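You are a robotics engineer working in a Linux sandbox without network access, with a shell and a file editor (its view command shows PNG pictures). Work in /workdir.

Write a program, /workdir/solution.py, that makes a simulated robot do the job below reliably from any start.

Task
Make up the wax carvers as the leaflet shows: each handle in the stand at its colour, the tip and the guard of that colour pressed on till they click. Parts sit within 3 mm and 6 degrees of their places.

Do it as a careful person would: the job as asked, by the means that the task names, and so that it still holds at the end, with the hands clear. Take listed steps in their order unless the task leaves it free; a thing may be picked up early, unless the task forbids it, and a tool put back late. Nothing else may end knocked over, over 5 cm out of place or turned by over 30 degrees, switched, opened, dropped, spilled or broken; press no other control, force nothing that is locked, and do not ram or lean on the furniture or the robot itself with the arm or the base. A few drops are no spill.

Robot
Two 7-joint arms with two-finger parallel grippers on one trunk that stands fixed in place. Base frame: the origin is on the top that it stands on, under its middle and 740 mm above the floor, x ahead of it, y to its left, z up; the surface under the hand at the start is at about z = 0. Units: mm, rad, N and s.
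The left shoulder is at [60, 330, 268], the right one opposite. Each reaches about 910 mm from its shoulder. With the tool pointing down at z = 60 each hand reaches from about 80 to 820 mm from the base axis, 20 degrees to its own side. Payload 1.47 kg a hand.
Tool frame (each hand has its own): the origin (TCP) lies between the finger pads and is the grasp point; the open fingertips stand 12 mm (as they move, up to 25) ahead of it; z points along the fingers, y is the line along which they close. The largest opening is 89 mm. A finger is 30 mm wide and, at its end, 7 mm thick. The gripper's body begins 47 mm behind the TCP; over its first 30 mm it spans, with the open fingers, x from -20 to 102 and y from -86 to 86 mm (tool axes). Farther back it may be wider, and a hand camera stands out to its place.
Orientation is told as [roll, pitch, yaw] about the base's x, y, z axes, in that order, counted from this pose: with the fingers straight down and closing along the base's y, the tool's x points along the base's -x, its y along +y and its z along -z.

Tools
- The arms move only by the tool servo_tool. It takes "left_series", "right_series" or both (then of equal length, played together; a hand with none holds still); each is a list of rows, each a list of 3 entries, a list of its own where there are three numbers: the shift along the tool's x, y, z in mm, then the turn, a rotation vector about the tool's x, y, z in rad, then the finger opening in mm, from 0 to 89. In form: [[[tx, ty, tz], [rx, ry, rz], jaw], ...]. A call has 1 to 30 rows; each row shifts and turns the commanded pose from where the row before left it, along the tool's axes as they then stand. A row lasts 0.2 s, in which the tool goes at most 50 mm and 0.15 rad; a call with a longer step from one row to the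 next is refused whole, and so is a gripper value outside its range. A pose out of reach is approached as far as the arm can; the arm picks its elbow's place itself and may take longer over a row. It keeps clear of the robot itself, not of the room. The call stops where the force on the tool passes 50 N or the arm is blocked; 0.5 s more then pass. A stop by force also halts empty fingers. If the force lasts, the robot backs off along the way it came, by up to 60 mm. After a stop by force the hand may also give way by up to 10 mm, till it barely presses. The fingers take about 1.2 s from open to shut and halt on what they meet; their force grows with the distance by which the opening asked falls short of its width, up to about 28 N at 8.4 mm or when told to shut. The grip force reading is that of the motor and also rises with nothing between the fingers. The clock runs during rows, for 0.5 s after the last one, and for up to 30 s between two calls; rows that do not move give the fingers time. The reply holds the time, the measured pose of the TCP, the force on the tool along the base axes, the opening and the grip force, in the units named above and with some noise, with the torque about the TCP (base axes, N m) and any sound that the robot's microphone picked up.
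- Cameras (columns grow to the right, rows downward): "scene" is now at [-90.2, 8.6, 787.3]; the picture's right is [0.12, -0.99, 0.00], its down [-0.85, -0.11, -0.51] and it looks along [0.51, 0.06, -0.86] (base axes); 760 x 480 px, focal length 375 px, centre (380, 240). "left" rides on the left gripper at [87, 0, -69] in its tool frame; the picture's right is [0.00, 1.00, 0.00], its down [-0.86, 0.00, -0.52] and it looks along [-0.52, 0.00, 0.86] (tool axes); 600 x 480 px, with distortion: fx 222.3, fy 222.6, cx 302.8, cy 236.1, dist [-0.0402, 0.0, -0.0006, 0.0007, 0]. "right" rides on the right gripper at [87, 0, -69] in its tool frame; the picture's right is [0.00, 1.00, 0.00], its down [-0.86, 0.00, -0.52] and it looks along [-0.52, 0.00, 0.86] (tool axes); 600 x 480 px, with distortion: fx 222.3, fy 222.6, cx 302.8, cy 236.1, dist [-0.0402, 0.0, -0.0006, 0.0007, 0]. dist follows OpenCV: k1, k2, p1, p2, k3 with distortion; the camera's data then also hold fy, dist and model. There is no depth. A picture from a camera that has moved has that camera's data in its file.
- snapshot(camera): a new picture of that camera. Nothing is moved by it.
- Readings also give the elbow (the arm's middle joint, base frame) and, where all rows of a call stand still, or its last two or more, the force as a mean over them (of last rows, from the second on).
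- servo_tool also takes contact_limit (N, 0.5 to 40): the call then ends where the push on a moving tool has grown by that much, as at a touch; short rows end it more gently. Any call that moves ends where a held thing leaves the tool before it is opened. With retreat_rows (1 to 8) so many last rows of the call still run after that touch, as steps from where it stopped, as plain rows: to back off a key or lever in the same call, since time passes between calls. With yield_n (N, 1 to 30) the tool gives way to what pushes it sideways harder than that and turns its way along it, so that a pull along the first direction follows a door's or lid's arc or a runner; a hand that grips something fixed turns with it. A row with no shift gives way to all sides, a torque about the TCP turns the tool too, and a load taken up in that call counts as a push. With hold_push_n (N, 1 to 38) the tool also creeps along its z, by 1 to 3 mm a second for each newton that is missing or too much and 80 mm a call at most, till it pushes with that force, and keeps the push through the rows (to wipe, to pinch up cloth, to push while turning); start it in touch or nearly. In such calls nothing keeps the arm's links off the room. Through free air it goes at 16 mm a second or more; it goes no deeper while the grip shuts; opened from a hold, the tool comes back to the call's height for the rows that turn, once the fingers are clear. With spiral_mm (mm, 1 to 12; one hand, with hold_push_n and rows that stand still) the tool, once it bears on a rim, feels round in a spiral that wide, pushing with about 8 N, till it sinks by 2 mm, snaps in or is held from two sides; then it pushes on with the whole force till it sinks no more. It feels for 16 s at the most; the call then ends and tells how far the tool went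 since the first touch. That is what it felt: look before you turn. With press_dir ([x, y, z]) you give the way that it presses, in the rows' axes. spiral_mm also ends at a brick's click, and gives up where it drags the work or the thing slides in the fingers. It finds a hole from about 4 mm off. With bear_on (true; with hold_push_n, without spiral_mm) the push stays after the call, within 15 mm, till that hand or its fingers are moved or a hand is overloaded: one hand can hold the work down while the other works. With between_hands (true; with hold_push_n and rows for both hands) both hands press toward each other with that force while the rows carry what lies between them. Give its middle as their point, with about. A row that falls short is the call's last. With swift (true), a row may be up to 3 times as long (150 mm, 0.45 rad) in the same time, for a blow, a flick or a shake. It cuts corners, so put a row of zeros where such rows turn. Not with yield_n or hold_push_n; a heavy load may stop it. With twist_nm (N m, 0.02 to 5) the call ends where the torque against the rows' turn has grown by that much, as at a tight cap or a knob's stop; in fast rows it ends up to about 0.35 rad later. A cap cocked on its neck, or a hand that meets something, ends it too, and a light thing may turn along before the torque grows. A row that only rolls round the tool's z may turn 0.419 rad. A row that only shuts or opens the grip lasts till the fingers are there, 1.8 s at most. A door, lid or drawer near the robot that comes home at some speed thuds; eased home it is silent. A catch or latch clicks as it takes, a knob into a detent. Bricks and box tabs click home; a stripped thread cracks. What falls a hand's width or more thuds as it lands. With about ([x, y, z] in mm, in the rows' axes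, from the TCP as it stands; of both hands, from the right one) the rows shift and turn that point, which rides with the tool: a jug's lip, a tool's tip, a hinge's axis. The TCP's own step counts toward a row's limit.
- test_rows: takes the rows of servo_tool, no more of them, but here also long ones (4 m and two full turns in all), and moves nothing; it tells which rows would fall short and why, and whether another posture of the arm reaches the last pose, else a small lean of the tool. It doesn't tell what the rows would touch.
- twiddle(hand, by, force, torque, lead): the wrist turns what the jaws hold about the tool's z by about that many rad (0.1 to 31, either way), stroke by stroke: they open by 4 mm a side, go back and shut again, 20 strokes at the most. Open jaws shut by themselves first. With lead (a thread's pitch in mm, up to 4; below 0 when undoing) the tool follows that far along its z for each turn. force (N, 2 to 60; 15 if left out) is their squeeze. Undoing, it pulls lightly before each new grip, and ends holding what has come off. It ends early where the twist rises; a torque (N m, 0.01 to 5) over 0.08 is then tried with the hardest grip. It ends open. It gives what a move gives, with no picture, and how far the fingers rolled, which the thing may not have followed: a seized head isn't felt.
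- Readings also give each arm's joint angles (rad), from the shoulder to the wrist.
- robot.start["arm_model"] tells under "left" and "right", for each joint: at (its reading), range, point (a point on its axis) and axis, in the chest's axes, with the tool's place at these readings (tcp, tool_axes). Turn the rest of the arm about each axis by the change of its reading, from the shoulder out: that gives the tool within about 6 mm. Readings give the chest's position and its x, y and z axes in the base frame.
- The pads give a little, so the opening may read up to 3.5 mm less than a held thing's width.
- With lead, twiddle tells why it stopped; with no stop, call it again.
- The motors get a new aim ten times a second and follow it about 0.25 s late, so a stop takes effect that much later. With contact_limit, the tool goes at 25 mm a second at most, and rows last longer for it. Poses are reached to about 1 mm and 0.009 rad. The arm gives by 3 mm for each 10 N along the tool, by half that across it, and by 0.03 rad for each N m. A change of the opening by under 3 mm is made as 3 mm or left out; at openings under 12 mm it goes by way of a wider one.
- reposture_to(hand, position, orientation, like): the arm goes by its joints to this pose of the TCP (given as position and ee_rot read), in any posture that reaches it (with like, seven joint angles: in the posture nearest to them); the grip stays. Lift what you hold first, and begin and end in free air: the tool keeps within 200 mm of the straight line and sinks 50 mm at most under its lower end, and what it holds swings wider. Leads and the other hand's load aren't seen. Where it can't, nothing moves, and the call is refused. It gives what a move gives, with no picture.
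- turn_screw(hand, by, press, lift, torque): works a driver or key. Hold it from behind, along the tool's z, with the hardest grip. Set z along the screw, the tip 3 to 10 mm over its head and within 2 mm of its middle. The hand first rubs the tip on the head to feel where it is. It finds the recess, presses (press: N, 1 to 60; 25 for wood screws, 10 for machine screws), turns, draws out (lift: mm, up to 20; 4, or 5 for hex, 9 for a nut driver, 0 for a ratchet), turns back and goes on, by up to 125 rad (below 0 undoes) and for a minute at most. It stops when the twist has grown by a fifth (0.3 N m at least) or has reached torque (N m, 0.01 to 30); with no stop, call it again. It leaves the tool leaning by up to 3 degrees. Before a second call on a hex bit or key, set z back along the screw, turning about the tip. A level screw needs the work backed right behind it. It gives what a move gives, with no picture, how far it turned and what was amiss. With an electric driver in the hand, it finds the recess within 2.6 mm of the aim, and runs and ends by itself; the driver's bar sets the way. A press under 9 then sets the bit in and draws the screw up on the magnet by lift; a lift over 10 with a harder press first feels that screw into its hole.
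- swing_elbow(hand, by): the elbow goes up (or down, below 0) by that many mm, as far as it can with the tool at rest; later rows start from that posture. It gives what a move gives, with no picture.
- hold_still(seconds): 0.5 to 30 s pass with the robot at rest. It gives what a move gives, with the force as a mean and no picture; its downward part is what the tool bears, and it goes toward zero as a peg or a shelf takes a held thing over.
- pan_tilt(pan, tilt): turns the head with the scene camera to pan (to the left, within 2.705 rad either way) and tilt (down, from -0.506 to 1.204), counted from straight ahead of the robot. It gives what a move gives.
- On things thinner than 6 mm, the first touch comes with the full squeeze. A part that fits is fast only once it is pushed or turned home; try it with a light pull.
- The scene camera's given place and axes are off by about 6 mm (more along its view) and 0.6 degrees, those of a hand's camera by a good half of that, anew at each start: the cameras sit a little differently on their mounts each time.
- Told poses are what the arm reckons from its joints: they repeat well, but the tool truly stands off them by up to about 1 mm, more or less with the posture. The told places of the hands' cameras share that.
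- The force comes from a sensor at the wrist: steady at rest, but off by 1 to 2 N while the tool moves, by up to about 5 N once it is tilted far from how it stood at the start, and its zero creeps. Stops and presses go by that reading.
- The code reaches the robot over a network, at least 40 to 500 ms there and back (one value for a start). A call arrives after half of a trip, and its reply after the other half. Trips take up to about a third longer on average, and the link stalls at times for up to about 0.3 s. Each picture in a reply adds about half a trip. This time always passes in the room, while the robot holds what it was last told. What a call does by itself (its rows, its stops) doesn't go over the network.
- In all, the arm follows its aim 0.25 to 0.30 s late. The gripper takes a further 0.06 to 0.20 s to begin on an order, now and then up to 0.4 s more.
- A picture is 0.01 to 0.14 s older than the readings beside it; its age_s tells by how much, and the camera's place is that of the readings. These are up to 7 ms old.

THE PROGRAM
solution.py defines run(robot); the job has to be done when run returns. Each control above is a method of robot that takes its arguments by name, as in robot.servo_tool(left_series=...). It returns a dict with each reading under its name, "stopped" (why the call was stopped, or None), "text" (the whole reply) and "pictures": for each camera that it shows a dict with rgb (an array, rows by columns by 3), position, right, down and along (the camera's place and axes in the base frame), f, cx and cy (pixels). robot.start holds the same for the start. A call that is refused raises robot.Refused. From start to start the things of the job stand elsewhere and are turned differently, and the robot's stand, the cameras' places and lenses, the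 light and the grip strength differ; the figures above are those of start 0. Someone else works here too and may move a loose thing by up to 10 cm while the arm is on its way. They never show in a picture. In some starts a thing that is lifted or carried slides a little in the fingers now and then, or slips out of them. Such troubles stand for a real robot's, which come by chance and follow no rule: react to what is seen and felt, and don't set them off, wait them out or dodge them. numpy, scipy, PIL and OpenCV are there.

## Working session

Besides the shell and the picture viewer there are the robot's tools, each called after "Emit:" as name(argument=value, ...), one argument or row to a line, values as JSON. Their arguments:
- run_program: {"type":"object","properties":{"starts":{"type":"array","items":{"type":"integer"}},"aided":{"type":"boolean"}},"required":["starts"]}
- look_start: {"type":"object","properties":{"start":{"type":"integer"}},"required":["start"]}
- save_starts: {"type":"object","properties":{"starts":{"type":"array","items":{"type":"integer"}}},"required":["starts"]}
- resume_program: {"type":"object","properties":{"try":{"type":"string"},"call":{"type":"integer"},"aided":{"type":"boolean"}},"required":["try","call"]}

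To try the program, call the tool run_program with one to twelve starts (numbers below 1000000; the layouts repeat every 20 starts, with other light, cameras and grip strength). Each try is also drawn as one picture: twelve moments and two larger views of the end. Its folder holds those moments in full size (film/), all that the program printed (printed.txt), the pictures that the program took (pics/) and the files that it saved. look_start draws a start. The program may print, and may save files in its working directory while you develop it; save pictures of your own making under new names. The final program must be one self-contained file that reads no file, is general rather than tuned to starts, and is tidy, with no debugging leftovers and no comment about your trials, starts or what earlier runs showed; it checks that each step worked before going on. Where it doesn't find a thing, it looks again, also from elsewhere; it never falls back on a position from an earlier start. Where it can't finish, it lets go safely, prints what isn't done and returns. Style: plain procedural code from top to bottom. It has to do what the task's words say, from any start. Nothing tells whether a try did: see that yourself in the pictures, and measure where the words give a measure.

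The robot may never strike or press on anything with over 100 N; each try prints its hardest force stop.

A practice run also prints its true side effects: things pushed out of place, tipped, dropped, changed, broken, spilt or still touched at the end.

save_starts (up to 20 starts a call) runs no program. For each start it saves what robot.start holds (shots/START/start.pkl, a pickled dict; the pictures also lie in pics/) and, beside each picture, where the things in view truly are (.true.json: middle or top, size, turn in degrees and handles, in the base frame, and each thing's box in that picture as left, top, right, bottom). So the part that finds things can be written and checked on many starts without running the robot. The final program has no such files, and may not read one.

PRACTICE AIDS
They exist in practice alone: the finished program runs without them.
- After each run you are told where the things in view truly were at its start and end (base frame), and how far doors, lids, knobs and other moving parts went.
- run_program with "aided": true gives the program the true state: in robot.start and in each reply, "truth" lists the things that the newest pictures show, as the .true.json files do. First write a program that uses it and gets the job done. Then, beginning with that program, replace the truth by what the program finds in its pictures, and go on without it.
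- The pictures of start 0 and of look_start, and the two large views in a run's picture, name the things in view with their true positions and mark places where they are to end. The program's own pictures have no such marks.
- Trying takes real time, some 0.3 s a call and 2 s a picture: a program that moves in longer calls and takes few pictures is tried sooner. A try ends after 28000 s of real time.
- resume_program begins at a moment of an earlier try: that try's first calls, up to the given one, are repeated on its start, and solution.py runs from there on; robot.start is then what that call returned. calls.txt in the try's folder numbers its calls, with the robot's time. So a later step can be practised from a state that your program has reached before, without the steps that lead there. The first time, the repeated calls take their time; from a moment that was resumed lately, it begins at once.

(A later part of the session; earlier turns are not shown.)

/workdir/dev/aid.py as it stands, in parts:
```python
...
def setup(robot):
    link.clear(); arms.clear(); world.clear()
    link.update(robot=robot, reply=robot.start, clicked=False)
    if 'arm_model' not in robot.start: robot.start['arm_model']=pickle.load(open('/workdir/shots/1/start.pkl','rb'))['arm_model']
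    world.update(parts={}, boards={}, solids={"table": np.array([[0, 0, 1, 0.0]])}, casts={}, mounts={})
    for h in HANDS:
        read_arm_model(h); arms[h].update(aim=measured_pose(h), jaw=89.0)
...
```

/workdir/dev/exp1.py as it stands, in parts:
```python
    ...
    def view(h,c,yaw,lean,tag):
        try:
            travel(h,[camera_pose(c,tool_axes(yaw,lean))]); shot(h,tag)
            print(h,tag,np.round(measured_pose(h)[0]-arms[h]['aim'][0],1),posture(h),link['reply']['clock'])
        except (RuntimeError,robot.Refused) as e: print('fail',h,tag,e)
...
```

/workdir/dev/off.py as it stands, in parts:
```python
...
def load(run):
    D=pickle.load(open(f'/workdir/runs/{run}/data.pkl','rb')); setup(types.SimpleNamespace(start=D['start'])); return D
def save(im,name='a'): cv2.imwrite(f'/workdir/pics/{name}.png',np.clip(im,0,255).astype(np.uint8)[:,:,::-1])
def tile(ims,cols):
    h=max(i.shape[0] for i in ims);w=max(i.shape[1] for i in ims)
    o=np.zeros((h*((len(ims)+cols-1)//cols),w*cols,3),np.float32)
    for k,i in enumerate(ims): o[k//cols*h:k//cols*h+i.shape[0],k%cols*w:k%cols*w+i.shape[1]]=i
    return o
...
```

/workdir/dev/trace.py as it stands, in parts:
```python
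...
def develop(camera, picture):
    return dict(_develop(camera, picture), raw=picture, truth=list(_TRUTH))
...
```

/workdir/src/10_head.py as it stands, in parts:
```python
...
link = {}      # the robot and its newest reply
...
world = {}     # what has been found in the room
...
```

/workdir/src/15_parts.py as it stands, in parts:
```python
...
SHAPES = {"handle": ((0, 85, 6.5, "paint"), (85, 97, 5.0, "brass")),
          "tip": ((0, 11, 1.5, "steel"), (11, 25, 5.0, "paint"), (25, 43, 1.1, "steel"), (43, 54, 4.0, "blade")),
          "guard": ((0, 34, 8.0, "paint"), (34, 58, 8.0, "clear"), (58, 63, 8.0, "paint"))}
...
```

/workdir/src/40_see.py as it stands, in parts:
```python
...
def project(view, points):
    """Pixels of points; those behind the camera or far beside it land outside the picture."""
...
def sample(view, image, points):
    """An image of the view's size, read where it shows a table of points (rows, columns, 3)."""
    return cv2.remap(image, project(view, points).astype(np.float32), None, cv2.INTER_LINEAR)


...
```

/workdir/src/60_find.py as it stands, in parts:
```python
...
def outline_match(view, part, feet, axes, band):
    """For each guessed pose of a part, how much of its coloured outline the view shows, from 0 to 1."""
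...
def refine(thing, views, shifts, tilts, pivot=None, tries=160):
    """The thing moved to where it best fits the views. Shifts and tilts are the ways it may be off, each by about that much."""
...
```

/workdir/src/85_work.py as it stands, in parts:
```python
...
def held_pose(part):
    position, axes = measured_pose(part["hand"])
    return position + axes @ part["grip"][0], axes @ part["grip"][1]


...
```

```bash
cd /workdir; cut -c1-170 runs/016_start0/log.txt | sed -n '231,520p' | grep -v "contact_limit': 5" | cut -c1-150 | head -220
```

```text
[1223]  watch right [  -8.7 -156.8   72.7]
[1223]  held left foot [-18.5  -0.   39. ] pitch 25.1 -> foot [-22.3   0.1  40.4] pitch 37.8 0.35 err [ 2.9  0.4 17.9] tilt 12.7/177
[1223]  line top off [1.9 1.5] err [ 1.1  0.5 -0.5] tilt 1.4/0
[1231]     servo left {'hold_push_n': 18} [241.2 -48.9 142.6] F [ 1.7  3.9 18.9] w 9.9 
[1233]     servo left {'hold_push_n': 28} [241.8 -50.3 134.5] F [ 2.   5.6 27.2] w 9.6 
[1235]     servo left {'hold_push_n': 38} [241.9 -50.6 134.3] F [ 2.4 10.6 38. ] w 9.6 
[1235]  lowered True foot [ 3.7 -3.5 88.7] click False
[1239]   !! set_in it hasn't gone all the way home
[1239]   !! take_on it hasn't gone all the way home
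[1243] == the blue tip try 4 right
[1254]  refresh [250.3 -46.4  96.7] [0.0, 0.0, 1.0] 0.45 err [-1.7  0.6 17.7] tilt 0.0/176
[1266]  picked right set foot [ 0.   0.  37.5] pitch 0.0 w 9.9
[1282]  watch left [-168.4   13.2  186.3]
[1282]  held right foot [ 0.   0.  37.5] pitch 0.0 -> foot [ 0.4  0.4 37.8] pitch -0.6 0.3 err [ 0.1  0.2 18. ] tilt 0.4/177
[1282]  line top off [ 0.6 -0.5] err [ 0.3 -0.6 -0.5] tilt 0.5/0
[1291]     servo right {'hold_push_n': 18} [246.  -45.7 140.9] F [-0.6 -0.5 18.2] w 9.6 
[1293]     servo right {'hold_push_n': 28} [247.3 -45.  131.5] F [-1.5 -2.9 28.1] w 9.3 
[1295]     servo right {'hold_push_n': 38} [248.6 -44.6 131.2] F [-1.5 -9.7 39.5] w 9.3 
[1295]  lowered True foot [ 3.7  2.9 93.4] click False
[1299]   !! set_in it isn't to be seen in its place
[1299]   !! take_on it isn't to be seen in its place
[1302]  LOST ['the blue tip']
[1365] == the brown tip try 2 None
[1377]  refresh [ 94.9 -30.6   5. ] [-0.57, 0.82, 0.0] 0.39 err [-1.5  0.6  0. ] tilt 90.0/90
[1377]   !! pick_up there is no room to take it
[1377]   !! take_on there is no room to take it
[1379]  LOST ['the blue tip']
[1441] == the brown tip try 3 None
[1453]  refresh [ 94.  -31.9   2. ] [-0.6, 0.8, 0.0] 0.37 err [-3.1 -1.2 -3. ] tilt 90.0/90
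[1453]   !! pick_up there is no room to take it
[1453]   !! take_on there is no room to take it
[1455]  LOST ['the blue tip']
[1515] == the brown tip try 4 None
[1526]     repos right {} [ 331.8 -330.4  346.7] F [-1.2  0.  -0.1] w 33.9 heard: thud
[1528]  refresh [ 94.1 -31.5   5. ] [-0.57, 0.82, 0.0] 0.36 err [-2.1 -0.2  0. ] tilt 90.0/90
[1528]   !! pick_up there is no room to take it
[1528]   !! take_on there is no room to take it
[1531]  LOST ['the blue tip']
[1536] == the brown tip try 5 None
[1544]  refresh [ 96.7 -29.2   5. ] [-0.59, 0.81, 0.0] 0.39 err [-0.2  1.7  0. ] tilt 90.0/90
[1544]   !! pick_up there is no room to take it
[1544]   !! take_on there is no room to take it
[1546] == the blue tip try 5 None
[1553]  refresh [ 439.7 -104.3    5. ] [-0.71, 0.71, 0.0] 0.65 err [-12.4  12.7   0. ] tilt 90.0/90
[1553]   !! pick_up there is no room to take it
[1553]   !! take_on there is no room to take it
[1556] == the brown tip try 6 None
[1565]  refresh [ 95.5 -30.1   5. ] [-0.58, 0.81, 0.0] 0.39 err [-1.2  0.9  0. ] tilt 90.0/90
[1565]   !! pick_up there is no room to take it
[1565]   !! take_on there is no room to take it
[1567] == the blue tip try 6 None
[1576]  refresh [ 439.8 -104.5    5. ] [-0.69, 0.72, 0.0] 0.64 err [-11.8  13.1   0. ] tilt 90.0/90
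[1576]   !! pick_up there is no room to take it
[1576]   !! take_on there is no room to take it
[1578] == the brown tip try 7 None
[1588]  refresh [ 95.3 -30.1   5. ] [-0.58, 0.82, 0.0] 0.38 err [-1.3  0.9  0. ] tilt 90.0/90
[1588]   !! pick_up there is no room to take it
[1588]   !! take_on there is no room to take it
[1590] == the blue tip try 7 None
[1599]  refresh [ 439.7 -104.5    5. ] [-0.69, 0.72, 0.0] 0.65 err [-12.  13.   0.] tilt 90.0/90
[1599]   !! pick_up there is no room to take it
[1599]   !! take_on there is no room to take it
[1601] == the purple guard try 1 right
[1609]  refresh [ 420.5 -330.5    8. ] [-0.47, 0.88, 0.0] 0.58 err [-0.2  0.3  0. ] tilt 90.0/90
[1621]  picked right pass foot [ 7.   0.  18.5] pitch -90.0 w 15.9
[1629]  held right foot [ 7.   0.  18.5] pitch -90.0 -> foot [ 7.9  0.2 16.8] pitch -91.0 0.37 err [ 0.4 -1.3  0.4] tilt 46.0/45
[1637]  handed True [340.    7.4 157.1]
[1644]  watch right [  51.8 -148.    72.8]
[1644]  held left foot [-0.4 -0.  55.9] pitch -0.2 -> foot [ 0.  -0.5 55. ] pitch 0.2 0.43 err [0.4 0.6 0.3] tilt 0.6/1
[1644]   !! line_of its handle isn't to be seen in the stand
[1644]   !! set_in its handle isn't to be seen in the stand
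[1644]   !! take_on its handle isn't to be seen in the stand
[1649] == the purple guard try 2 left
[1651]  watch right [  51.5 -148.    72.6]
[1651]  held left foot [ 0.  -0.5 55. ] pitch 0.2 -> foot [ 0.3 -0.6 55. ] pitch 0.2 0.42 err [1.2 0.2 0.7] tilt 0.2/0
[1651]   !! line_of its handle isn't to be seen in the stand
[1651]   !! set_in its handle isn't to be seen in the stand
[1651]   !! take_on its handle isn't to be seen in the stand
[1657] == the purple guard try 3 left
[1668]  set down [359.6 119.8   1.1]
[1668] == the red guard try 1 right
[1677]  refresh [ 431.3 -298.2    8. ] [0.03, 1.0, 0.0] 0.66 err [0.1 0.3 0. ] tilt 90.0/90
[1690]   !! pick_up the fingers didn't get hold of it
[1690]   !! take_on the fingers didn't get hold of it
[1696] == the red guard try 2 right
[1701]  refresh lost
[1701]   !! pick_up it is no longer where it was
[1701]   !! take_on it is no longer where it was
[1704]  LOST ['the red guard']
[1710] == the red guard try 3 right
[1717]  refresh [ 407.1 -394.8    8. ] [0.02, 1.0, 0.0] 0.65 err [-0.2 -0.3  0. ] tilt 90.0/89
[1730]  picked right pass foot [12.   0.  18.7] pitch -90.0 w 14.8
[1738]  held right foot [12.   0.  18.7] pitch -90.0 -> foot [10.7  0.6 16.5] pitch -91.5 0.43 err [ 0.5 -0.5  1.7] tilt 46.7/45
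[1746]  handed True [338.5   7.5 157.9]
[1754]  watch right [   3.2 -156.8   72.9]
[1754]  held left foot [-0.6 -0.  55.4] pitch -0.2 -> foot [-0.7 -0.3 55. ] pitch 0.3 0.45 err [1.2 0.3 1. ] tilt 0.6/0
[1754]   !! line_of its handle isn't to be seen in the stand
[1754]   !! set_in its handle isn't to be seen in the stand
[1754]   !! take_on its handle isn't to be seen in the stand
[1760] == the red guard try 4 left
[1762]  watch right [   3.2 -156.8   72.6]
[1762]  held left foot [-0.7 -0.3 55. ] pitch 0.3 -> foot [-0.9 -0.2 54.9] pitch 0.3 0.45 err [0.9 0.1 0.4] tilt 0.1/0
[1762]   !! line_of its handle isn't to be seen in the stand
[1762]   !! set_in its handle isn't to be seen in the stand
[1762]   !! take_on its handle isn't to be seen in the stand
[1767] == the red guard try 5 left
[1769]  watch right [   3.2 -156.8   72.6]
[1769]  held left foot [-0.9 -0.2 54.9] pitch 0.3 -> foot [-0.8 -0.5 55.2] pitch 0.6 0.45 err [0.6 0.5 0.5] tilt 0.3/0
[1769]   !! line_of its handle isn't to be seen in the stand
[1769]   !! set_in its handle isn't to be seen in the stand
[1769]   !! take_on its handle isn't to be seen in the stand
[1774] == the red guard try 6 left
[1786]  set down [140.1  40.    1.1]
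[1786] == the purple guard try 4 left
[1792]  refresh [358.5 119.3   0. ] [0.0, 0.0, 1.0] 0.53 err [ 0.5  0.3 -0.5] tilt 0.0/0
[1804]  picked left set foot [ 0.  0. 56.] pitch 0.0 w 15.7
[1812]  watch right [  51.9 -147.2   73. ]
[1812]  held left foot [ 0.  0. 56.] pitch 0.0 -> foot [ 0.5  0.2 65.9] pitch 0.6 0.43 err [ 1.6 -0.5  1.3] tilt 0.6/0
[1812]   !! line_of its handle isn't to be seen in the stand
[1812]   !! set_in its handle isn't to be seen in the stand
[1812]   !! take_on its handle isn't to be seen in the stand
[1817] == the purple guard try 5 left
[1822]  watch right [ -21.2 -112.5  128.7]
[1822]  held left foot [ 0.5  0.2 65.9] pitch 0.6 -> foot [ 0.  -0.1 66. ] pitch 1.7 0.41 err [0.7 0.3 1.9] tilt 1.2/0
[1822]   !! line_of its handle isn't to be seen in the stand
[1822]   !! set_in its handle isn't to be seen in the stand
[1822]   !! take_on its handle isn't to be seen in the stand
[1828] == the purple guard try 6 left
[1838]     servo left {'contact_limit': 3} [358.4 121.1  67.8] F [ 0.  -0.4  0. ] w 15.7 stopped in row 9 (left hand): the force on the tool changed b
[1840]  set down [360.  119.6   1.8]
[1840] == the purple guard try 7 left
[1845]  refresh [359.7 120.1   0. ] [0.0, 0.0, 1.0] 0.53 err [-0.3  0.1 -0.5] tilt 0.0/0
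[1857]  picked left set foot [ 0.  0. 56.] pitch 0.0 w 15.1
[1864]  watch right [  52.3 -147.3   72.8]
[1864]  held left foot [ 0.  0. 56.] pitch 0.0 -> foot [ 0.6 -0.5 54.9] pitch 0.1 0.4 err [ 0.9 -0.1  0.8] tilt 0.1/0
[1864]   !! line_of its handle isn't to be seen in the stand
[1864]   !! set_in its handle isn't to be seen in the stand
[1864]   !! take_on its handle isn't to be seen in the stand
[1877]  set down [359.9 120.2   1. ]
[1877] == the red guard try 7 right
[1888]  refresh [138.4  40.9   0. ] [0.0, 0.0, 1.0] 0.63 err [-0.6 -0.1 -0.5] tilt 0.0/0
[1899]  picked right set foot [ 0.   0.  55.7] pitch 0.0 w 15.1
[1906]  watch left [ 44.9 152.7  73.3]
[1906]  held right foot [ 0.   0.  55.7] pitch 0.0 -> foot [ 0.1  0.  56.2] pitch -0.7 0.46 err [-0.4 -0.1 -0.4] tilt 0.6/0
[1906]  line top off [-0.1 -0.5] err [-0.2 -0.7 -0.5] tilt 0.3/0
[1917]     servo right {'hold_push_n': 18} [246.6   1.6 149. ] F [-4.1 -3.6 18.8] w 15.1 heard: snap
[1917]  lowered True foot [ 1.2  1.1 92.8] click True
[1920]  set in True
[1928]  LOST ['the purple handle']
[1986] == the purple handle try 2 None
[1986]   !! take_on it is nowhere to be seen
[1992]  LOST ['the purple handle']
[2049] == the purple handle try 3 None
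[2049]   !! take_on it is nowhere to be seen
[2054]  LOST ['the purple handle']
[2112] == the purple handle try 4 None
[2112]   !! take_on it is nowhere to be seen
[2117]  LOST ['the purple handle']
[2173] == the purple handle try 5 None
[2173]   !! take_on it is nowhere to be seen
[2178]  LOST ['the purple handle']
[2235] == the purple handle try 6 None
[2235]   !! take_on it is nowhere to be seen
[2240]  LOST ['the purple handle']
[2298] == the purple handle try 7 None
[2298]   !! take_on it is nowhere to be seen
[2313] cpu 325.67029844300004
```

```bash
cd /workdir; cat dev/off.py; cut -c1-150 runs/016_start2/log.txt | grep -v "contact_limit': 5" | grep -v "REFUSED" | head -130
```

```text
import sys,pickle,types,time,glob
for f in sorted(glob.glob('/workdir/src/*.py')): exec(compile(open(f).read(),f,'exec'))
exec(open('/workdir/dev/aid.py').read())
np.set_printoptions(precision=2,suppress=True,linewidth=200)
def load(run):
    D=pickle.load(open(f'/workdir/runs/{run}/data.pkl','rb')); setup(types.SimpleNamespace(start=D['start'])); return D
def save(im,name='a'): cv2.imwrite(f'/workdir/pics/{name}.png',np.clip(im,0,255).astype(np.uint8)[:,:,::-1])
def tile(ims,cols):
    h=max(i.shape[0] for i in ims);w=max(i.shape[1] for i in ims)
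    o=np.zeros((h*((len(ims)+cols-1)//cols),w*cols,3),np.float32)
    for k,i in enumerate(ims): o[k//cols*h:k//cols*h+i.shape[0],k%cols*w:k%cols*w+i.shape[1]]=i
    return o
def shot(s):
    S=pickle.load(open(f'/workdir/shots/{s}/start.pkl','rb')); setup(types.SimpleNamespace(start=S)); return S
RUNS=sorted(p.split('/')[-1] for p in glob.glob('/workdir/runs/01[45]_start*'))
RUNS=sorted(RUNS,key=lambda r:int(r.split('start')[1]))
def scene(run,tags=('parked','stand','survey')):
    D=load(run); world['mounts']=D['mounts']
    v=develop('scene',D['data'][0]['pic']); find_room(v); world['stand']=D['stand']
    f=fit_mount([v],True)
    if f is not None: world['mounts']['scene']=f[3:]; find_room(remounted(v,f[3:]))
    else: print('no scene fit')
    world['stand']=D['stand']; world['solids']['stand']=block(D['stand']['middle'],D['stand']['angle'],254,64,STAND_TOP)
    V=[dict(develop(d['cam'],d['pic']),tag=d['tag']) for d in D['data'] if d['tag'] in tags]
    T={}
    for d in D['data']:
        for t in d['truth']: T[(t['name'],tuple(t['centre']))]=t
    world['parts']={(k,c):dict(kind=k,colour=c) for k in SHAPES for c in COLOURS}
    return D,V,list(T.values())
LEN=dict(handle=97,tip=54,guard=63)
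def error(p,T):
    c=p['foot']+p['axis']*(LEN[p['kind']]-4*(p['kind']=='tip' and p['colour']=='red'))/2
    key={'handle':'carver handle','tip':' tip','guard':'tip guard'}[p['kind']]
    cand=[t for t in T if t['name'].endswith(key) and (p['kind']=='guard' or NAMES[t['name'].split()[0]]==p['colour'])]
    t=min(cand,key=lambda t:np.linalg.norm(c-t['centre']))
    return c-t['centre'],t
[61] surveyed [294.5  49.1  44. ] {'guard board': np.float32(0.49), 'tip block': np.float32(0.36), 'handle rest': np.float32(0.18)} [np.float32(0.47),
[61] == the red handle try 1 left
[89]  refresh [269.  291.4  23. ] [1.0, 0.03, 0.0] 0.51 err [-0.5  0.7  0. ] tilt 90.0/90
[103]  picked left pass foot [-43.    0.   13.8] pitch 90.0 w 12.7
[111]  held left foot [-43.    0.   13.8] pitch 90.0 -> foot [-46.    0.3  21.8] pitch 84.3 0.36 err [-0.6 -0.5 -3.6] tilt 39.4/45
[119]  handed True [339.7 -28.4 178.3]
[128]  watch left [ 15.1 159.3  73.7]
[128]  held right foot [ 0.5 -0.  89.3] pitch -0.2 -> foot [ 1.4  0.1 89.2] pitch -0.1 0.35 err [ 0.3 -0.9 -3.2] tilt 0.0/0
[136]  lowered True foot [-0.2  0.2 12.1] click False
[139]  set in True
[139] == the brown handle try 1 left
[148]  refresh [267.7 328.8  23. ] [1.0, 0.02, 0.0] 0.49 err [-0.8  0.7  1. ] tilt 90.0/90
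[160]  picked left pass foot [-43.    0.   15.8] pitch 90.0 w 12.5
[168]  held left foot [-43.    0.   15.8] pitch 90.0 -> foot [-41.8   0.   15. ] pitch 91.3 0.32 err [-0.   1.1 -0.4] tilt 46.5/45
[176]  handed True [340.3 -30.5 180. ]
[185]  watch left [-19.1 158.2  74.1]
[185]  held right foot [ 0.2  0.  87.3] pitch 0.1 -> foot [ 0.5  0.1 86.9] pitch 0.3 0.33 err [ 0.1 -0.8 -0.8] tilt 0.2/0
[193]  lowered True foot [ 0.1 -0.2 12.9] click False
[196]  set in True
[196] == the yellow handle try 1 left
[204]  refresh [267. 364.  23.] [1.0, 0.03, 0.0] 0.52 err [-0.6  0.7  1. ] tilt 90.0/90
[216]  picked left pass foot [-43.    0.   15.7] pitch 90.0 w 12.7
[224]  held left foot [-43.    0.   15.7] pitch 90.0 -> foot [-46.    0.1  18. ] pitch 88.3 0.49 err [-0.4  2.3 -2.8] tilt 43.5/45
[232]  handed True [339.7 -27.6 177. ]
[244]  watch left [ -4.7 143.6 100.9]
[244]  held right foot [-0.3 -0.  87.2] pitch 0.2 -> foot [ 0.8  0.3 85.6] pitch 0.7 0.37 err [ 0.1 -1.5  0.8] tilt 0.6/1
[251]  lowered True foot [ 0.3  0.6 12.1] click False
[254]  set in True
[254] == the blue handle try 1 left
[262]  refresh [266.  400.1  23. ] [1.0, 0.03, 0.0] 0.54 err [-0.5  0.7  1. ] tilt 90.0/90
[274]  picked left pass foot [-43.    0.   15.1] pitch 90.0 w 12.7
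[282]  held left foot [-43.    0.   15.1] pitch 90.0 -> foot [-42.9  -0.   17.5] pitch 87.9 0.42 err [ 0.5  1.8 -1.4] tilt 43.0/45
[290]  handed True [340.9 -30.  179.8]
[303]  watch left [-15.6 166.3 186.5]
[303]  held right foot [ 0.1  0.  87.3] pitch 0.1 -> foot [ 0.4  0.3 84.9] pitch 1.1 0.24 err [-0.  -0.1 -0.2] tilt 1.1/0
[310]  lowered True foot [-0.   0.7 13.2] click False
[313]  set in True
[313] == the purple handle try 1 left
[322]  refresh [265.8 436.   23. ] [1.0, 0.03, 0.0] 0.5 err [0.3 0.5 1. ] tilt 90.0/90
[334]  picked left pass foot [-43.    0.   15.1] pitch 90.0 w 12.7
[342]  held left foot [-43.    0.   15.1] pitch 90.0 -> foot [-44.4  -0.2  18.2] pitch 88.8 0.41 err [-0.1  1.3 -2.1] tilt 43.7/46
[350]  handed True [339.8 -29.6 177.9]
[362]  watch left [-49.7 185.   89. ]
[362]  held right foot [ 0.3  0.  87.4] pitch -0.2 -> foot [ 0.7  0.1 85.5] pitch 0.8 0.34 err [-0.1 -1.  -0. ] tilt 1.0/1
[369]  lowered True foot [ 0.3  0.3 12.7] click False
[372]  set in True
[372] == the red tip try 1 left
[382]  refresh [ 189.  -117.7    9. ] [0.0, 0.0, 1.0] 0.56 err [0.  1.3 0. ] tilt 0.0/0
[394]  picked left set foot [ 0.   0.  37.7] pitch 0.0 w 9.9
[411]  watch right [-172.   -43.5  125. ]
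[411]  held left foot [ 0.   0.  37.7] pitch 0.0 -> foot [ 0.4 -0.2 38.6] pitch 0.9 0.53 err [-0.7  0.3 -1. ] tilt 0.8/0
[411]  line top off [ 0.8 -0.6] err [ 0.4  0.3 -0.5] tilt 0.6/0
[427]     servo left {'hold_push_n': 10, 'spiral_mm': 3} [296.3  51.4 135.9] F [0.2 0.3 1.3] w 9.6 the left tool went since the first touch: [-0.2, 3.
[429]     servo left {'hold_push_n': 18} [297.3  49.8 130.1] F [-4.   3.9 18.4] w 9.6 heard: snap
[429]  lowered True foot [ 3.4 -1.2 91.5] click True
[433]  set in True
[433] == the brown tip try 1 right
[443]  refresh [ 230.4 -187.1    9. ] [0.0, 0.0, 1.0] 0.61 err [-0.6 -1.1  0. ] tilt 0.0/0
[457]  picked right set foot [ 0.   0.  37.4] pitch 0.0 w 9.6
[470]  watch left [-170.2   24.8  120.4]
[470]  held right foot [ 0.   0.  37.4] pitch 0.0 -> foot [ 1.5  0.2 36.7] pitch -0.5 0.38 err [-0.2 -1.5  0. ] tilt 0.6/1
[470]  line top off [-0.5  1.7] err [-1.3 -0.  -0.5] tilt 1.0/0
[478]     servo right {'hold_push_n': 18} [294.4 148.7 129.8] F [-0.9 -4.1 14.9] w 9.6 heard: snap
[478]  lowered True foot [ 1.9  2.7 93.1] click True
[481]  set in True
[481] == the yellow tip try 1 right
[481]   !! pick_up the left arm has no clear way up
[481]   !! take_on the left arm has no clear way up
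[487] == the blue tip try 1 right
[487]   !! pick_up the left arm has no clear way up
[487]   !! take_on the left arm has no clear way up
[490] == the purple tip try 1 right
[490]   !! pick_up the left arm has no clear way up
[490]   !! take_on the left arm has no clear way up
[493] == the yellow tip try 2 right
[493]   !! pick_up the left arm has no clear way up
[493]   !! take_on the left arm has no clear way up
[497] == the purple tip try 2 right
[497]   !! pick_up the left arm has no clear way up
[497]   !! take_on the left arm has no clear way up
[500] == the blue tip try 2 right
[500]   !! pick_up the left arm has no clear way up
[500]   !! take_on the left arm has no clear way up
[504] == the yellow tip try 3 right
[504]   !! pick_up the left arm has no clear way up
[504]   !! take_on the left arm has no clear way up
[508] == the purple tip try 3 right
[508]   !! pick_up the left arm has no clear way up
[508]   !! take_on the left arm has no clear way up
[512] == the blue tip try 3 right
[512]   !! pick_up the left arm has no clear way up
[512]   !! take_on the left arm has no clear way up
[516] == the yellow tip try 4 right
[516]   !! pick_up the left arm has no clear way up
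[516]   !! take_on the left arm has no clear way up
[519] == the purple tip try 4 right
[519]   !! pick_up the left arm has no clear way up
[519]   !! take_on the left arm has no clear way up
[523] == the blue tip try 4 right
[523]   !! pick_up the left arm has no clear way up
[523]   !! take_on the left arm has no clear way up
[527] == the yellow tip try 5 right
[527]   !! pick_up the left arm has no clear way up
[527]   !! take_on the left arm has no clear way up
[530] == the purple tip try 5 right
[530]   !! pick_up the left arm has no clear way up
[530]   !! take_on the left arm has no clear way up
[534] == the blue tip try 5 right
[534]   !! pick_up the left arm has no clear way up
[534]   !! take_on the left arm has no clear way up
[538] == the yellow tip try 6 right
[538]   !! pick_up the left arm has no clear way up
[538]   !! take_on the left arm has no clear way up
[542] == the purple tip try 6 right
[542]   !! pick_up the left arm has no clear way up
[542]   !! take_on the left arm has no clear way up
[546] == the blue tip try 6 right
[546]   !! pick_up the left arm has no clear way up
[546]   !! take_on the left arm has no clear way up
[550] == the yellow tip try 7 right
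[550]   !! pick_up the left arm has no clear way up
[550]   !! take_on the left arm has no clear way up
[554] == the purple tip try 7 right
[570]  refresh [ 272.2 -254.4    9. ] [0.0, 0.0, 1.0] 0.61 err [-0.8 -0.4  0. ] tilt 0.0/0
[583]  picked right set foot [ 0.   0.  37.1] pitch 0.0 w 9.6
[597]  watch left [-167.2   43.8  120.6]
[597]  held right foot [ 0.   0.  37.1] pitch 0.0 -> foot [ 1.3  0.1 36.3] pitch -1.1 0.35 err [ 0.5 -1.  -0.3] tilt 1.0/1
[597]  line top off [1.8 1.1] err [ 0.1 -0.3 -0.5] tilt 1.2/0
[610]     servo right {'hold_push_n': 10, 'spiral_mm': 3} [297.1  99.7 132.4] F [ 0.2 -0.1  1.5] w 9.6 the right tool went since the first touch: [0.7
[610]  lowered True foot [ 2.9  1.9 96. ] click True
```

```bash
cd /workdir; cat >> dev/off.py <<'EOF'
def keeps(run):
    D=pickle.load(open(f'/workdir/runs/{run}/data.pkl','rb')); setup(types.SimpleNamespace(start=D['start']))
    world.update(D['world']); return D['keep']
def views_of(k):
    return [dict(develop(v['cam'],dict(v['pic'],rgb=cv2.imdecode(v['pic']['rgb'],1))),truth=v['truth']) for v in k['views']]
def crop(view,place,half=50,zoom=4,gain=1.0,marks=()):
    u,v=project(view,place); M=np.array([[zoom,0,zoom*(half-u)],[0,zoom,zoom*(half-v)]])
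    im=np.clip(cv2.warpAffine(view['rgb']*gain,M,(2*half*zoom,2*half*zoom),flags=cv2.INTER_CUBIC),0,255)
    for m in marks:
        p=(project(view,m)-[u,v]+half)*zoom; cv2.circle(im,tuple(int(round(x)) for x in p),2,(0,255,255),-1)
    return im
EOF
cat > dev/v1.py <<'EOF'
exec(open('/workdir/dev/off.py').read())
ims=[]
for run,clocks in (('016_start0',(444,1015,1166,1644)),('016_start2',(411,470))):
    K=keeps(run)
    for k in K:
        if k['tag']=='held' and round(k['clock']) in clocks:
            p=k['part']; hole=k['holes'][p['hand']][world['hole'][p['colour']]]*[1,1,0]
            V=views_of(k)
            ims+= [crop(v,hole+118*Z,50,4) for v in V]+[np.zeros((4,4,3))]*(2-len(V))
save(tile(ims,4))
EOF
python dev/v1.py
```

```text
(no output)
```

View /workdir/pics/a.png

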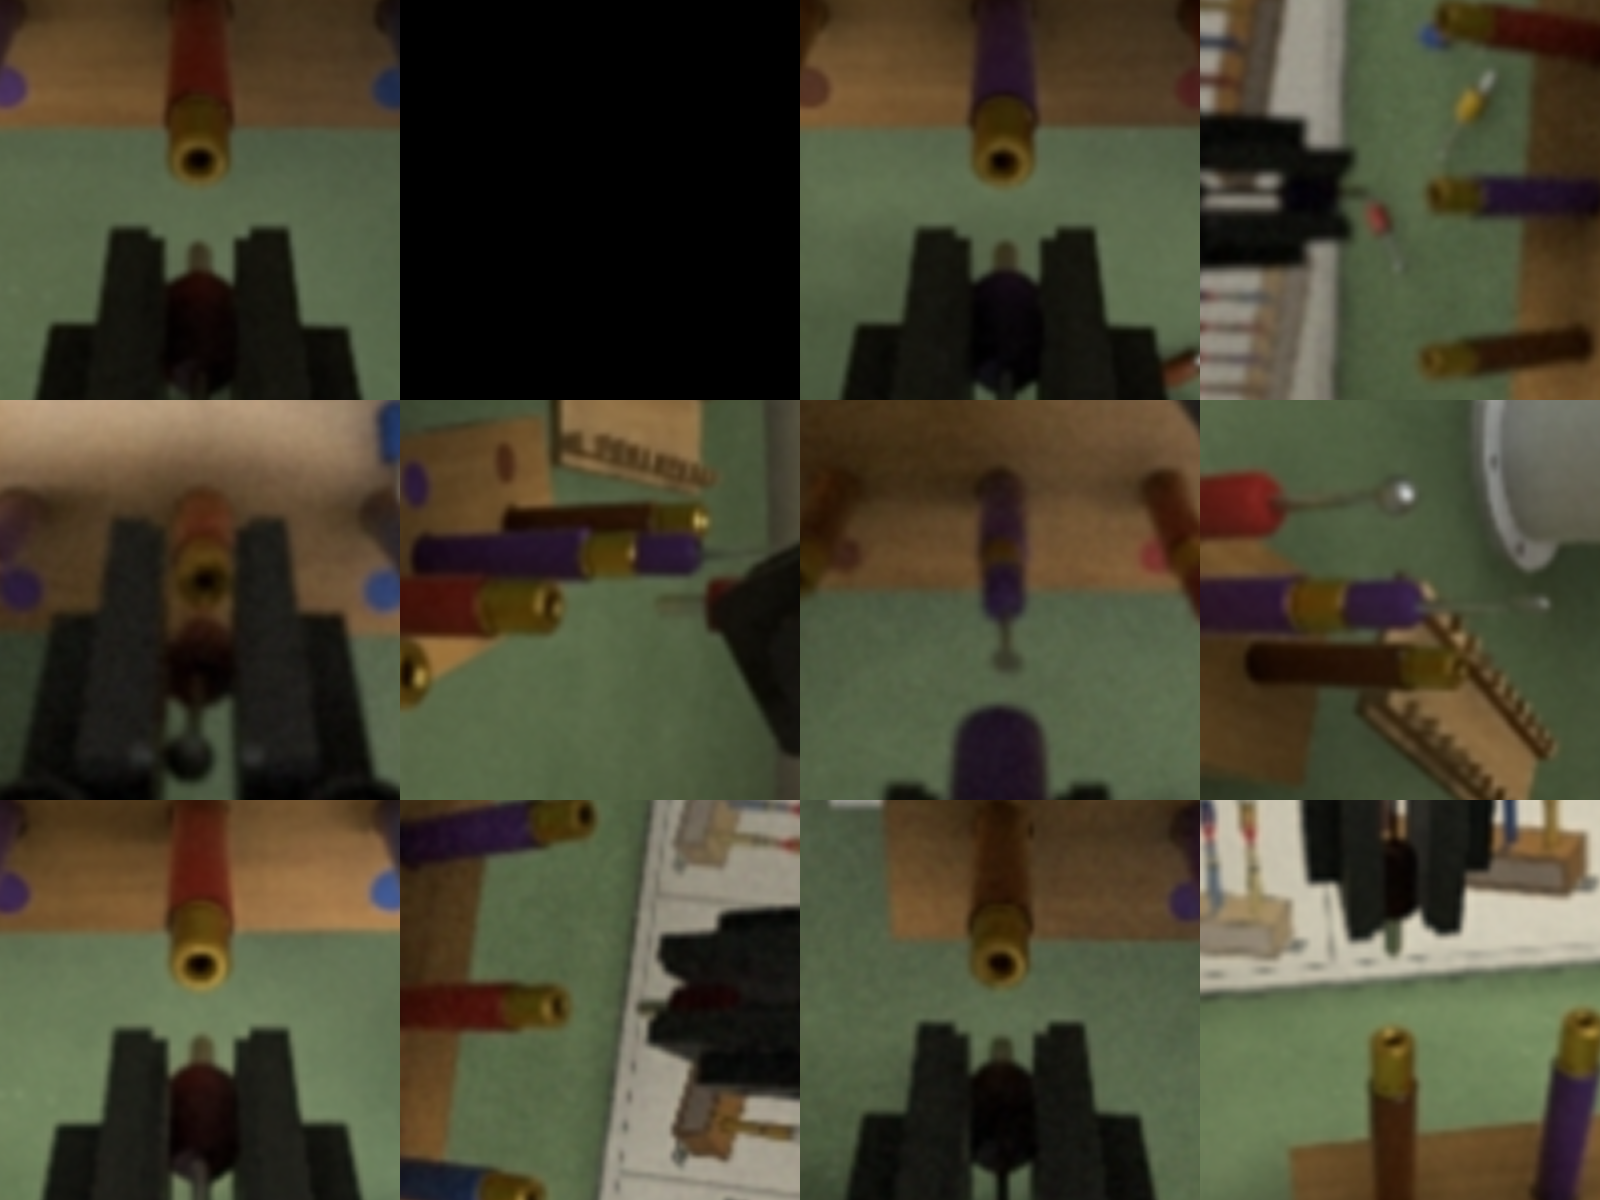

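```bash
cd /workdir; cat > dev/v1.py <<'EOF'
exec(open('/workdir/dev/off.py').read())
ims=[]
for run in ('016_start0','016_start2'):
    K=keeps(run)
    for k in K:
        p=k['part']
        if p['kind']=='handle' and p['colour']=='yellow' and k['clock']<270:
            V=views_of(k)
            if k['tag']=='held':
                link['reply']=k['reply']; f,a=held_pose(p)
            else: f,a=p['foot'],p['axis']
            print(run,k['tag'],k['clock'],f,a)
            ims+= [crop(v,f+48*a,80,2,marks=[f+105*a]) for v in V]
        if k['tag']=='held' and round(k['clock']) in (1644,1754):
            V=views_of(k); hole=k['holes'][p['hand']][world['hole'][p['colour']]]*[1,1,0]
            h=dict(kind='handle',colour=p['colour'],foot=hole+10*Z,axis=Z)
            fit=refine(h,V,[X,Y],[.02*X,.02*Y],hole+30*Z)
            print([outline_match(v,fit,fit['foot'][None],fit['axis'][None],1.5) for v in V], [(sample(v,v['hue'],(hole+np.arange(50,95,8)[:,None]*Z)[None]),sample(v,v['saturation'],(hole+np.arange(50,95,8)[:,None]*Z)[None])) for v in V])
    print({c:np.median(v,axis=0) for c,v in world['casts'].items()})
save(tile(ims,5))
import glob
for f in sorted(glob.glob('/workdir/dev/worlds/*.pkl')):
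    W=pickle.load(open(f,'rb')); W=W if 'parts' in W else W['world']
    print(f[-6:],[int(np.degrees(np.arctan2(p['axis'][1],p['axis'][0]))) for p in W['parts'].values() if p['kind']=='handle'],end=' ')
EOF
python dev/v1.py
```

```text
016_start0 refresh 234.1 [179.77 319.49  23.  ] [ 0.98 -0.22  0.  ]
016_start0 held 256.4 [339.35  39.47 128.48] [ 0.   -0.89  0.46]
[array([0.03], dtype=float32), array([0.19], dtype=float32)] [(array([[355.53, 344.66, 335.  , 329.95,  12.09,  21.75]], dtype=float32), array([[0.37, 0.42, 0.42, 0.5 , 0.6 , 0.84]], dtype=float32)), (array([[328.25, 324.49, 313.53, 305.71, 298.79,   6.84]], dtype=float32), array([[0.5 , 0.52, 0.49, 0.5 , 0.49, 0.42]], dtype=float32))]
[array([0.08], dtype=float32), array([0.14], dtype=float32)] [(array([[ 7.92,  6.94,  5.21,  7.5 , 17.58, 20.15]], dtype=float32), array([[0.81, 0.83, 0.87, 0.86, 0.86, 0.9 ]], dtype=float32)), (array([[23.02, 30.52, 33.89,  3.  ,  2.87, 12.7 ]], dtype=float32), array([[0.94, 0.76, 0.64, 0.86, 0.81, 0.81]], dtype=float32))]
{'scene': array([-0.07,  0.  ,  0.06]), 'left': array([0.  , 0.  , 0.02]), 'right': array([-0.04,  0.  ,  0.04])}
016_start2 refresh 203.6 [266.81 365.21  23.  ] [1.   0.02 0.  ]
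016_start2 held 224.0 [339.77  32.15 117.76] [ 0.   -0.71  0.7 ]
016_start2 held 244.0 [294.53 -47.27  65.7 ] [0. 0. 1.]
{'scene': array([ 0.01,  0.  , -0.04]), 'left': array([ 0.08,  0.  , -0.11]), 'right': array([ 0.03,  0.  , -0.08])}
20.pkl [-13, -12, -13, -13, -13] 21.pkl [28, 28, 28, 27, 27] 22.pkl [1, 1, 0, 0, 1] 23.pkl [29, 29, 29, 29, 29] 24.pkl [30, 30, 30, 29, 29] 25.pkl [7, 7, 7, 7, 7] 26.pkl [-22, -23, -23, -23, -23] 27.pkl [26, 25, 25, 25, 25] 28.pkl [-11, -11, -11, -12, -11] 29.pkl [-4, -4, -5, -5, -5] 30.pkl [25, 25, 25, 25, 25] 31.pkl [-5, -4, -4, -4, -5] 32.pkl [33, 33, 33, 33, 33] 33.pkl [-28, -28, -28, -28, -29] 34.pkl [-7, -8, -8, -8, -8] 35.pkl [8, 8, 7, 7, 8] 36.pkl [33, 33, 32, 32, 32] 37.pkl [-14, -14, -14, -14, -14] 38.pkl [2, 3, 2, 2, 2] 
```

View /workdir/pics/a.png

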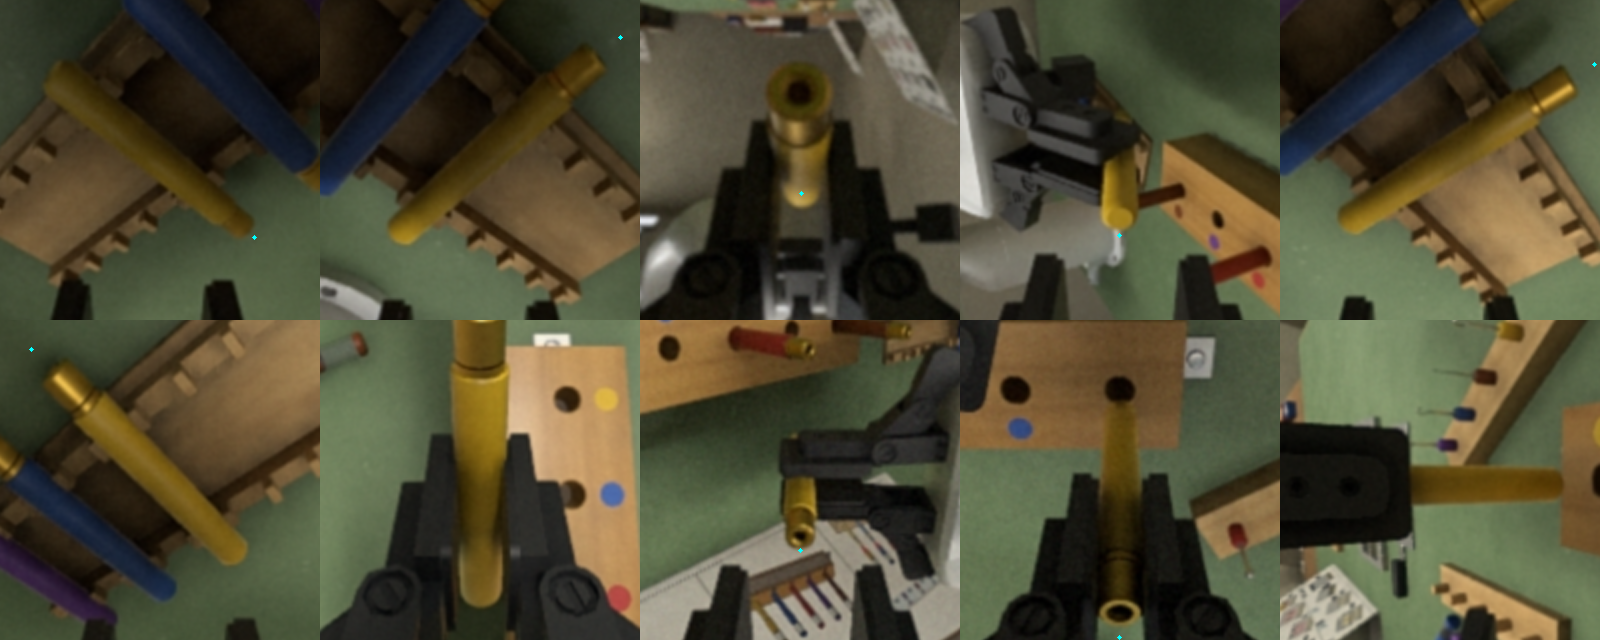

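```bash
cd /workdir; cut -c1-140 runs/016_start2/log.txt | grep -v "contact_limit': 5" | grep -v "REFUSED\|take_on\|watch\|no clear way up\|isn't to be seen in the stand" | awk -F'[][]' '$2>610' | grep -v "try [2-7]" | head -90; grep -c REFUSED runs/016_start*/log.txt; grep "heard: thud\|left the tool" runs/016_start2/log.txt | cut -c1-200
```

```text
[613]  set in True
[627]  refresh [ 251.7 -220.9    9. ] [0.0, 0.0, 1.0] 0.61 err [-0.3 -0.9  0. ] tilt 0.0/0
[639]  picked right set foot [ 0.   0.  38.2] pitch 0.0 w 9.9
[650]  held right foot [ 0.   0.  38.2] pitch 0.0 -> foot [-1.1 -0.2 36.8] pitch -0.6 0.37 err [-2.  -0.3  0.8] tilt 0.7/0
[650]  line top off [0.4 0.9] err [-0.1 -0.4 -0.5] tilt 0.6/0
[658]     servo right {'hold_push_n': 18} [297.9   2.9 130.1] F [-2.4 -4.2 15.9] w 9.9 heard: snap
[658]  lowered True foot [ 1.5  1.7 93.3] click True
[662]  set in True
[662] == the blue guard try 1 right
[675]  refresh [ 484.  -341.6    8. ] [-0.75, 0.66, 0.0] 0.63 err [-1.6 -0.7  0. ] tilt 90.0/90
[687]  picked right pass foot [12.   0.  18.6] pitch -90.0 w 16.1
[694]  held right foot [12.   0.  18.6] pitch -90.0 -> foot [11.5 -0.1 18.4] pitch -89.9 0.42 err [-0.4  0.6  1. ] tilt 45.1/45
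[702]  handed True [400.7   7.9 158.3]
[712]  held left foot [ 0.4 -0.  56. ] pitch -0.2 -> foot [-0.6 -0.2 57.4] pitch -1.1 0.47 err [-1.4  0.7 -0.8] tilt 0.9/0
[720]  held left foot [-0.6 -0.2 57.4] pitch -1.1 -> foot [-1.1  0.1 57.2] pitch -1.3 0.48 err [-1.6 -0.1 -0.3] tilt 0.2/1
[739]  set down [180.3  -0.4   1. ]
[739] == the purple guard try 1 right
[748]  refresh [ 449.  -289.3    8. ] [0.96, 0.27, 0.0] 0.58 err [-0.8  0.4  0. ] tilt 90.0/90
[761]  picked right pass foot [-12.    0.   17.8] pitch 90.0 w 16.1
[768]  held right foot [-12.    0.   17.8] pitch 90.0 -> foot [-11.8  -0.1  17.3] pitch 90.9 0.49 err [-1.  -1.4 -0.6] tilt 45.9/46
[776]  handed True [399.3   8.5 157.6]
[789]  held left foot [ 0.2  0.  56.2] pitch 0.6 -> foot [-0.3 -0.  54.6] pitch -0.0 0.36 err [-1.7 -0.2 -0.4] tilt 0.6/0
[797]  held left foot [-0.3 -0.  54.6] pitch -0.0 -> foot [-0.3 -0.  55.7] pitch -0.3 0.41 err [-1.2  0.8 -1.5] tilt 0.3/1
[797]  line top off [-1.9 -0.4] err [-1.1  0.4 -0.5] tilt 1.2/0
[808]     servo left {'hold_push_n': 18} [296.2  96.8 147.1] F [-1.7  3.1 16.9] w 16.1 heard: snap
[808]  lowered True foot [ 1.9 -1.7 91.4] click True
[811]  set in True
[816] == the brown guard try 1 left
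[821] == the red guard try 1 right
[835]  refresh [ 472.9 -173.7    8. ] [0.13, -0.99, 0.0] 0.65 err [-0.9  0.1  0. ] tilt 90.0/90
[851]  picked right pass foot [ 5.3  0.  27.7] pitch -70.0 w 16.1
[862]  held right foot [ 5.3  0.  27.7] pitch -70.0 -> foot [ 4.8  0.2 26.7] pitch -71.8 0.47 err [-0.9  0.2  0.7] tilt 36.7/35
[870]  handed True [400.4   7.6 158.8]
[876]  held left foot [ 0.1 -0.  55.6] pitch 0.1 -> foot [-1.2  0.2 55.6] pitch 0.9 0.47 err [-0.6 -0.2  0.5] tilt 0.8/0
[884]  held left foot [-1.2  0.2 55.6] pitch 0.9 -> foot [-1.   0.3 55. ] pitch 0.6 0.48 err [-0.6 -0.   0.4] tilt 0.2/1
[901]  set down [159.7  79.2   1.8]
[909]  refresh [160.1  77.9   0. ] [0.0, 0.0, 1.0] 0.62 err [ 0.1 -1.1 -0.5] tilt 0.0/0
[921]  picked right set foot [ 0.   0.  55.3] pitch 0.0 w 16.1
[928]  held right foot [ 0.   0.  55.3] pitch 0.0 -> foot [-1.1  0.1 55.3] pitch 0.0 0.41 err [-0.8 -1.1 -0.3] tilt 0.1/0
[936]  held right foot [-1.1  0.1 55.3] pitch 0.0 -> foot [-1.2  0.4 55.5] pitch -0.0 0.42 err [-0.5 -1.  -0.8] tilt 0.2/0
[936]  line top off [-0.7 -0.1] err [-0.9 -0.9 -0.5] tilt 0.4/0
[947]     servo right {'hold_push_n': 18} [296.4  50.5 147.8] F [-2.4 -3.8 18.5] w 15.6 heard: snap
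[947]  lowered True foot [ 1.1  1.  92.3] click True
[950]  set in True
[961]  refresh [180.5  -0.8   0. ] [0.0, 0.0, 1.0] 0.61 err [-0.5  0.2 -0.5] tilt 0.0/0
[973]  picked left set foot [ 0.   0.  55.3] pitch 0.0 w 16.1
[982]  held left foot [ 0.   0.  55.3] pitch 0.0 -> foot [-0.8 -0.2 56.2] pitch -1.1 0.43 err [-1.  -0.  -1.1] tilt 1.0/0
[1001]  set down [179.5  -0.5   1.4]
[1010]  refresh [455.4 -49.8   8. ] [-0.72, -0.69, 0.0] 0.56 err [0.7 0.4 0. ] tilt 90.0/90
[1024]  picked left pass foot [-12.    0.   17.5] pitch 90.0 w 14.8
[1031]  held left foot [-12.    0.   17.5] pitch 90.0 -> foot [-11.5   0.   17.6] pitch 90.4 0.48 err [ 0.1  1.4 -1.2] tilt 45.5/45
[1039]  handed True [399.9  -7.6 157.9]
[1052]  held right foot [ 0.2  0.  55.6] pitch -0.3 -> foot [ 0.1 -0.2 53.9] pitch -1.0 0.4 err [-1.1 -0.9 -0.9] tilt 0.9/0
[1052]  line top off [ 0.5 -0.4] err [-0.8 -1.1 -0.5] tilt 0.4/0
[1063]     servo right {'hold_push_n': 18} [296.1 146.  146.4] F [-2.  -5.2 17.8] w 15.1 heard: snap
[1063]  lowered True foot [ 1.   1.7 92.5] click True
[1066]  set in True
[1079]  refresh [179.4  -0.6   0. ] [0.0, 0.0, 1.0] 0.59 err [ 0.4  0.4 -0.5] tilt 0.0/0
[1090]  picked left set foot [ 0.   0.  56.2] pitch 0.0 w 16.1
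[1100]  held left foot [ 0.   0.  56.2] pitch 0.0 -> foot [-1.2  0.4 56.6] pitch -1.1 0.45 err [-1.3 -0.4 -0.7] tilt 1.1/0
[1113]  set down [180.   -0.2   1.8]
[1124]  LOST ['the brown handle', 'the blue handle', 'the purple handle']
[1229]  refresh lost
[1229]   !! pick_up it is no longer where it was
[1233]  LOST ['the brown handle', 'the blue handle', 'the purple handle']
[1338]  LOST ['the blue handle', 'the purple handle']
[1429]  LOST ['the blue handle', 'the purple handle']
[1510]  refresh lost
[1510]   !! pick_up it is no longer where it was
[1512]  LOST ['the blue handle', 'the purple handle']
[1598]  refresh lost
[1598]   !! pick_up it is no longer where it was
[1602]  LOST ['the brown handle', 'the blue handle', 'the purple handle']
[1700]  LOST ['the blue handle', 'the purple handle']
[1789]  refresh lost
[1789]   !! pick_up it is no longer where it was
[1792]  LOST ['the brown handle', 'the blue handle', 'the purple handle']
[1890]  LOST ['the blue handle', 'the purple handle']
[1971]  LOST ['the blue handle', 'the purple handle']
[2057]  refresh lost
[2057]   !! pick_up it is no longer where it was
[2060]  LOST ['the brown handle', 'the blue handle', 'the purple handle']
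[2159]  LOST ['the blue handle', 'the purple handle']
[2246]  LOST ['the blue handle', 'the purple handle']
[2330]  refresh lost
[2330]   !! pick_up it is no longer where it was
[2333]  LOST ['the blue handle', 'the purple handle']
[2426]  refresh lost
[2426]   !! pick_up it is no longer where it was
[2429]  LOST ['the brown handle', 'the blue handle', 'the purple handle']
runs/016_start0/log.txt:4
runs/016_start2/log.txt:0
```

```bash
cd /workdir; cat > dev/v1.py <<'EOF'
exec(open('/workdir/dev/off.py').read())
ims=[]
K=keeps('016_start0')
for k in K:
    p=k['part']; c=round(k['clock'])
    if (k['tag'],c) in (('held',1064),('held',1147),('held',1083),('refresh',1553),('held',1629),('refresh',1188)):
        V=views_of(k)
        if k['tag']=='held':
            link['reply']=k['reply']; f,a=held_pose(p)
        else: f,a=p['foot'],p['axis']
        L=SHAPES[p['kind']][-1][1]
        ims+= [crop(v,f+L/2*a,66,3,gain=1.4,marks=[f,f+L*a]) for v in V]
save(tile(ims,4))
EOF
python dev/v1.py
```

```text
(no output)
```

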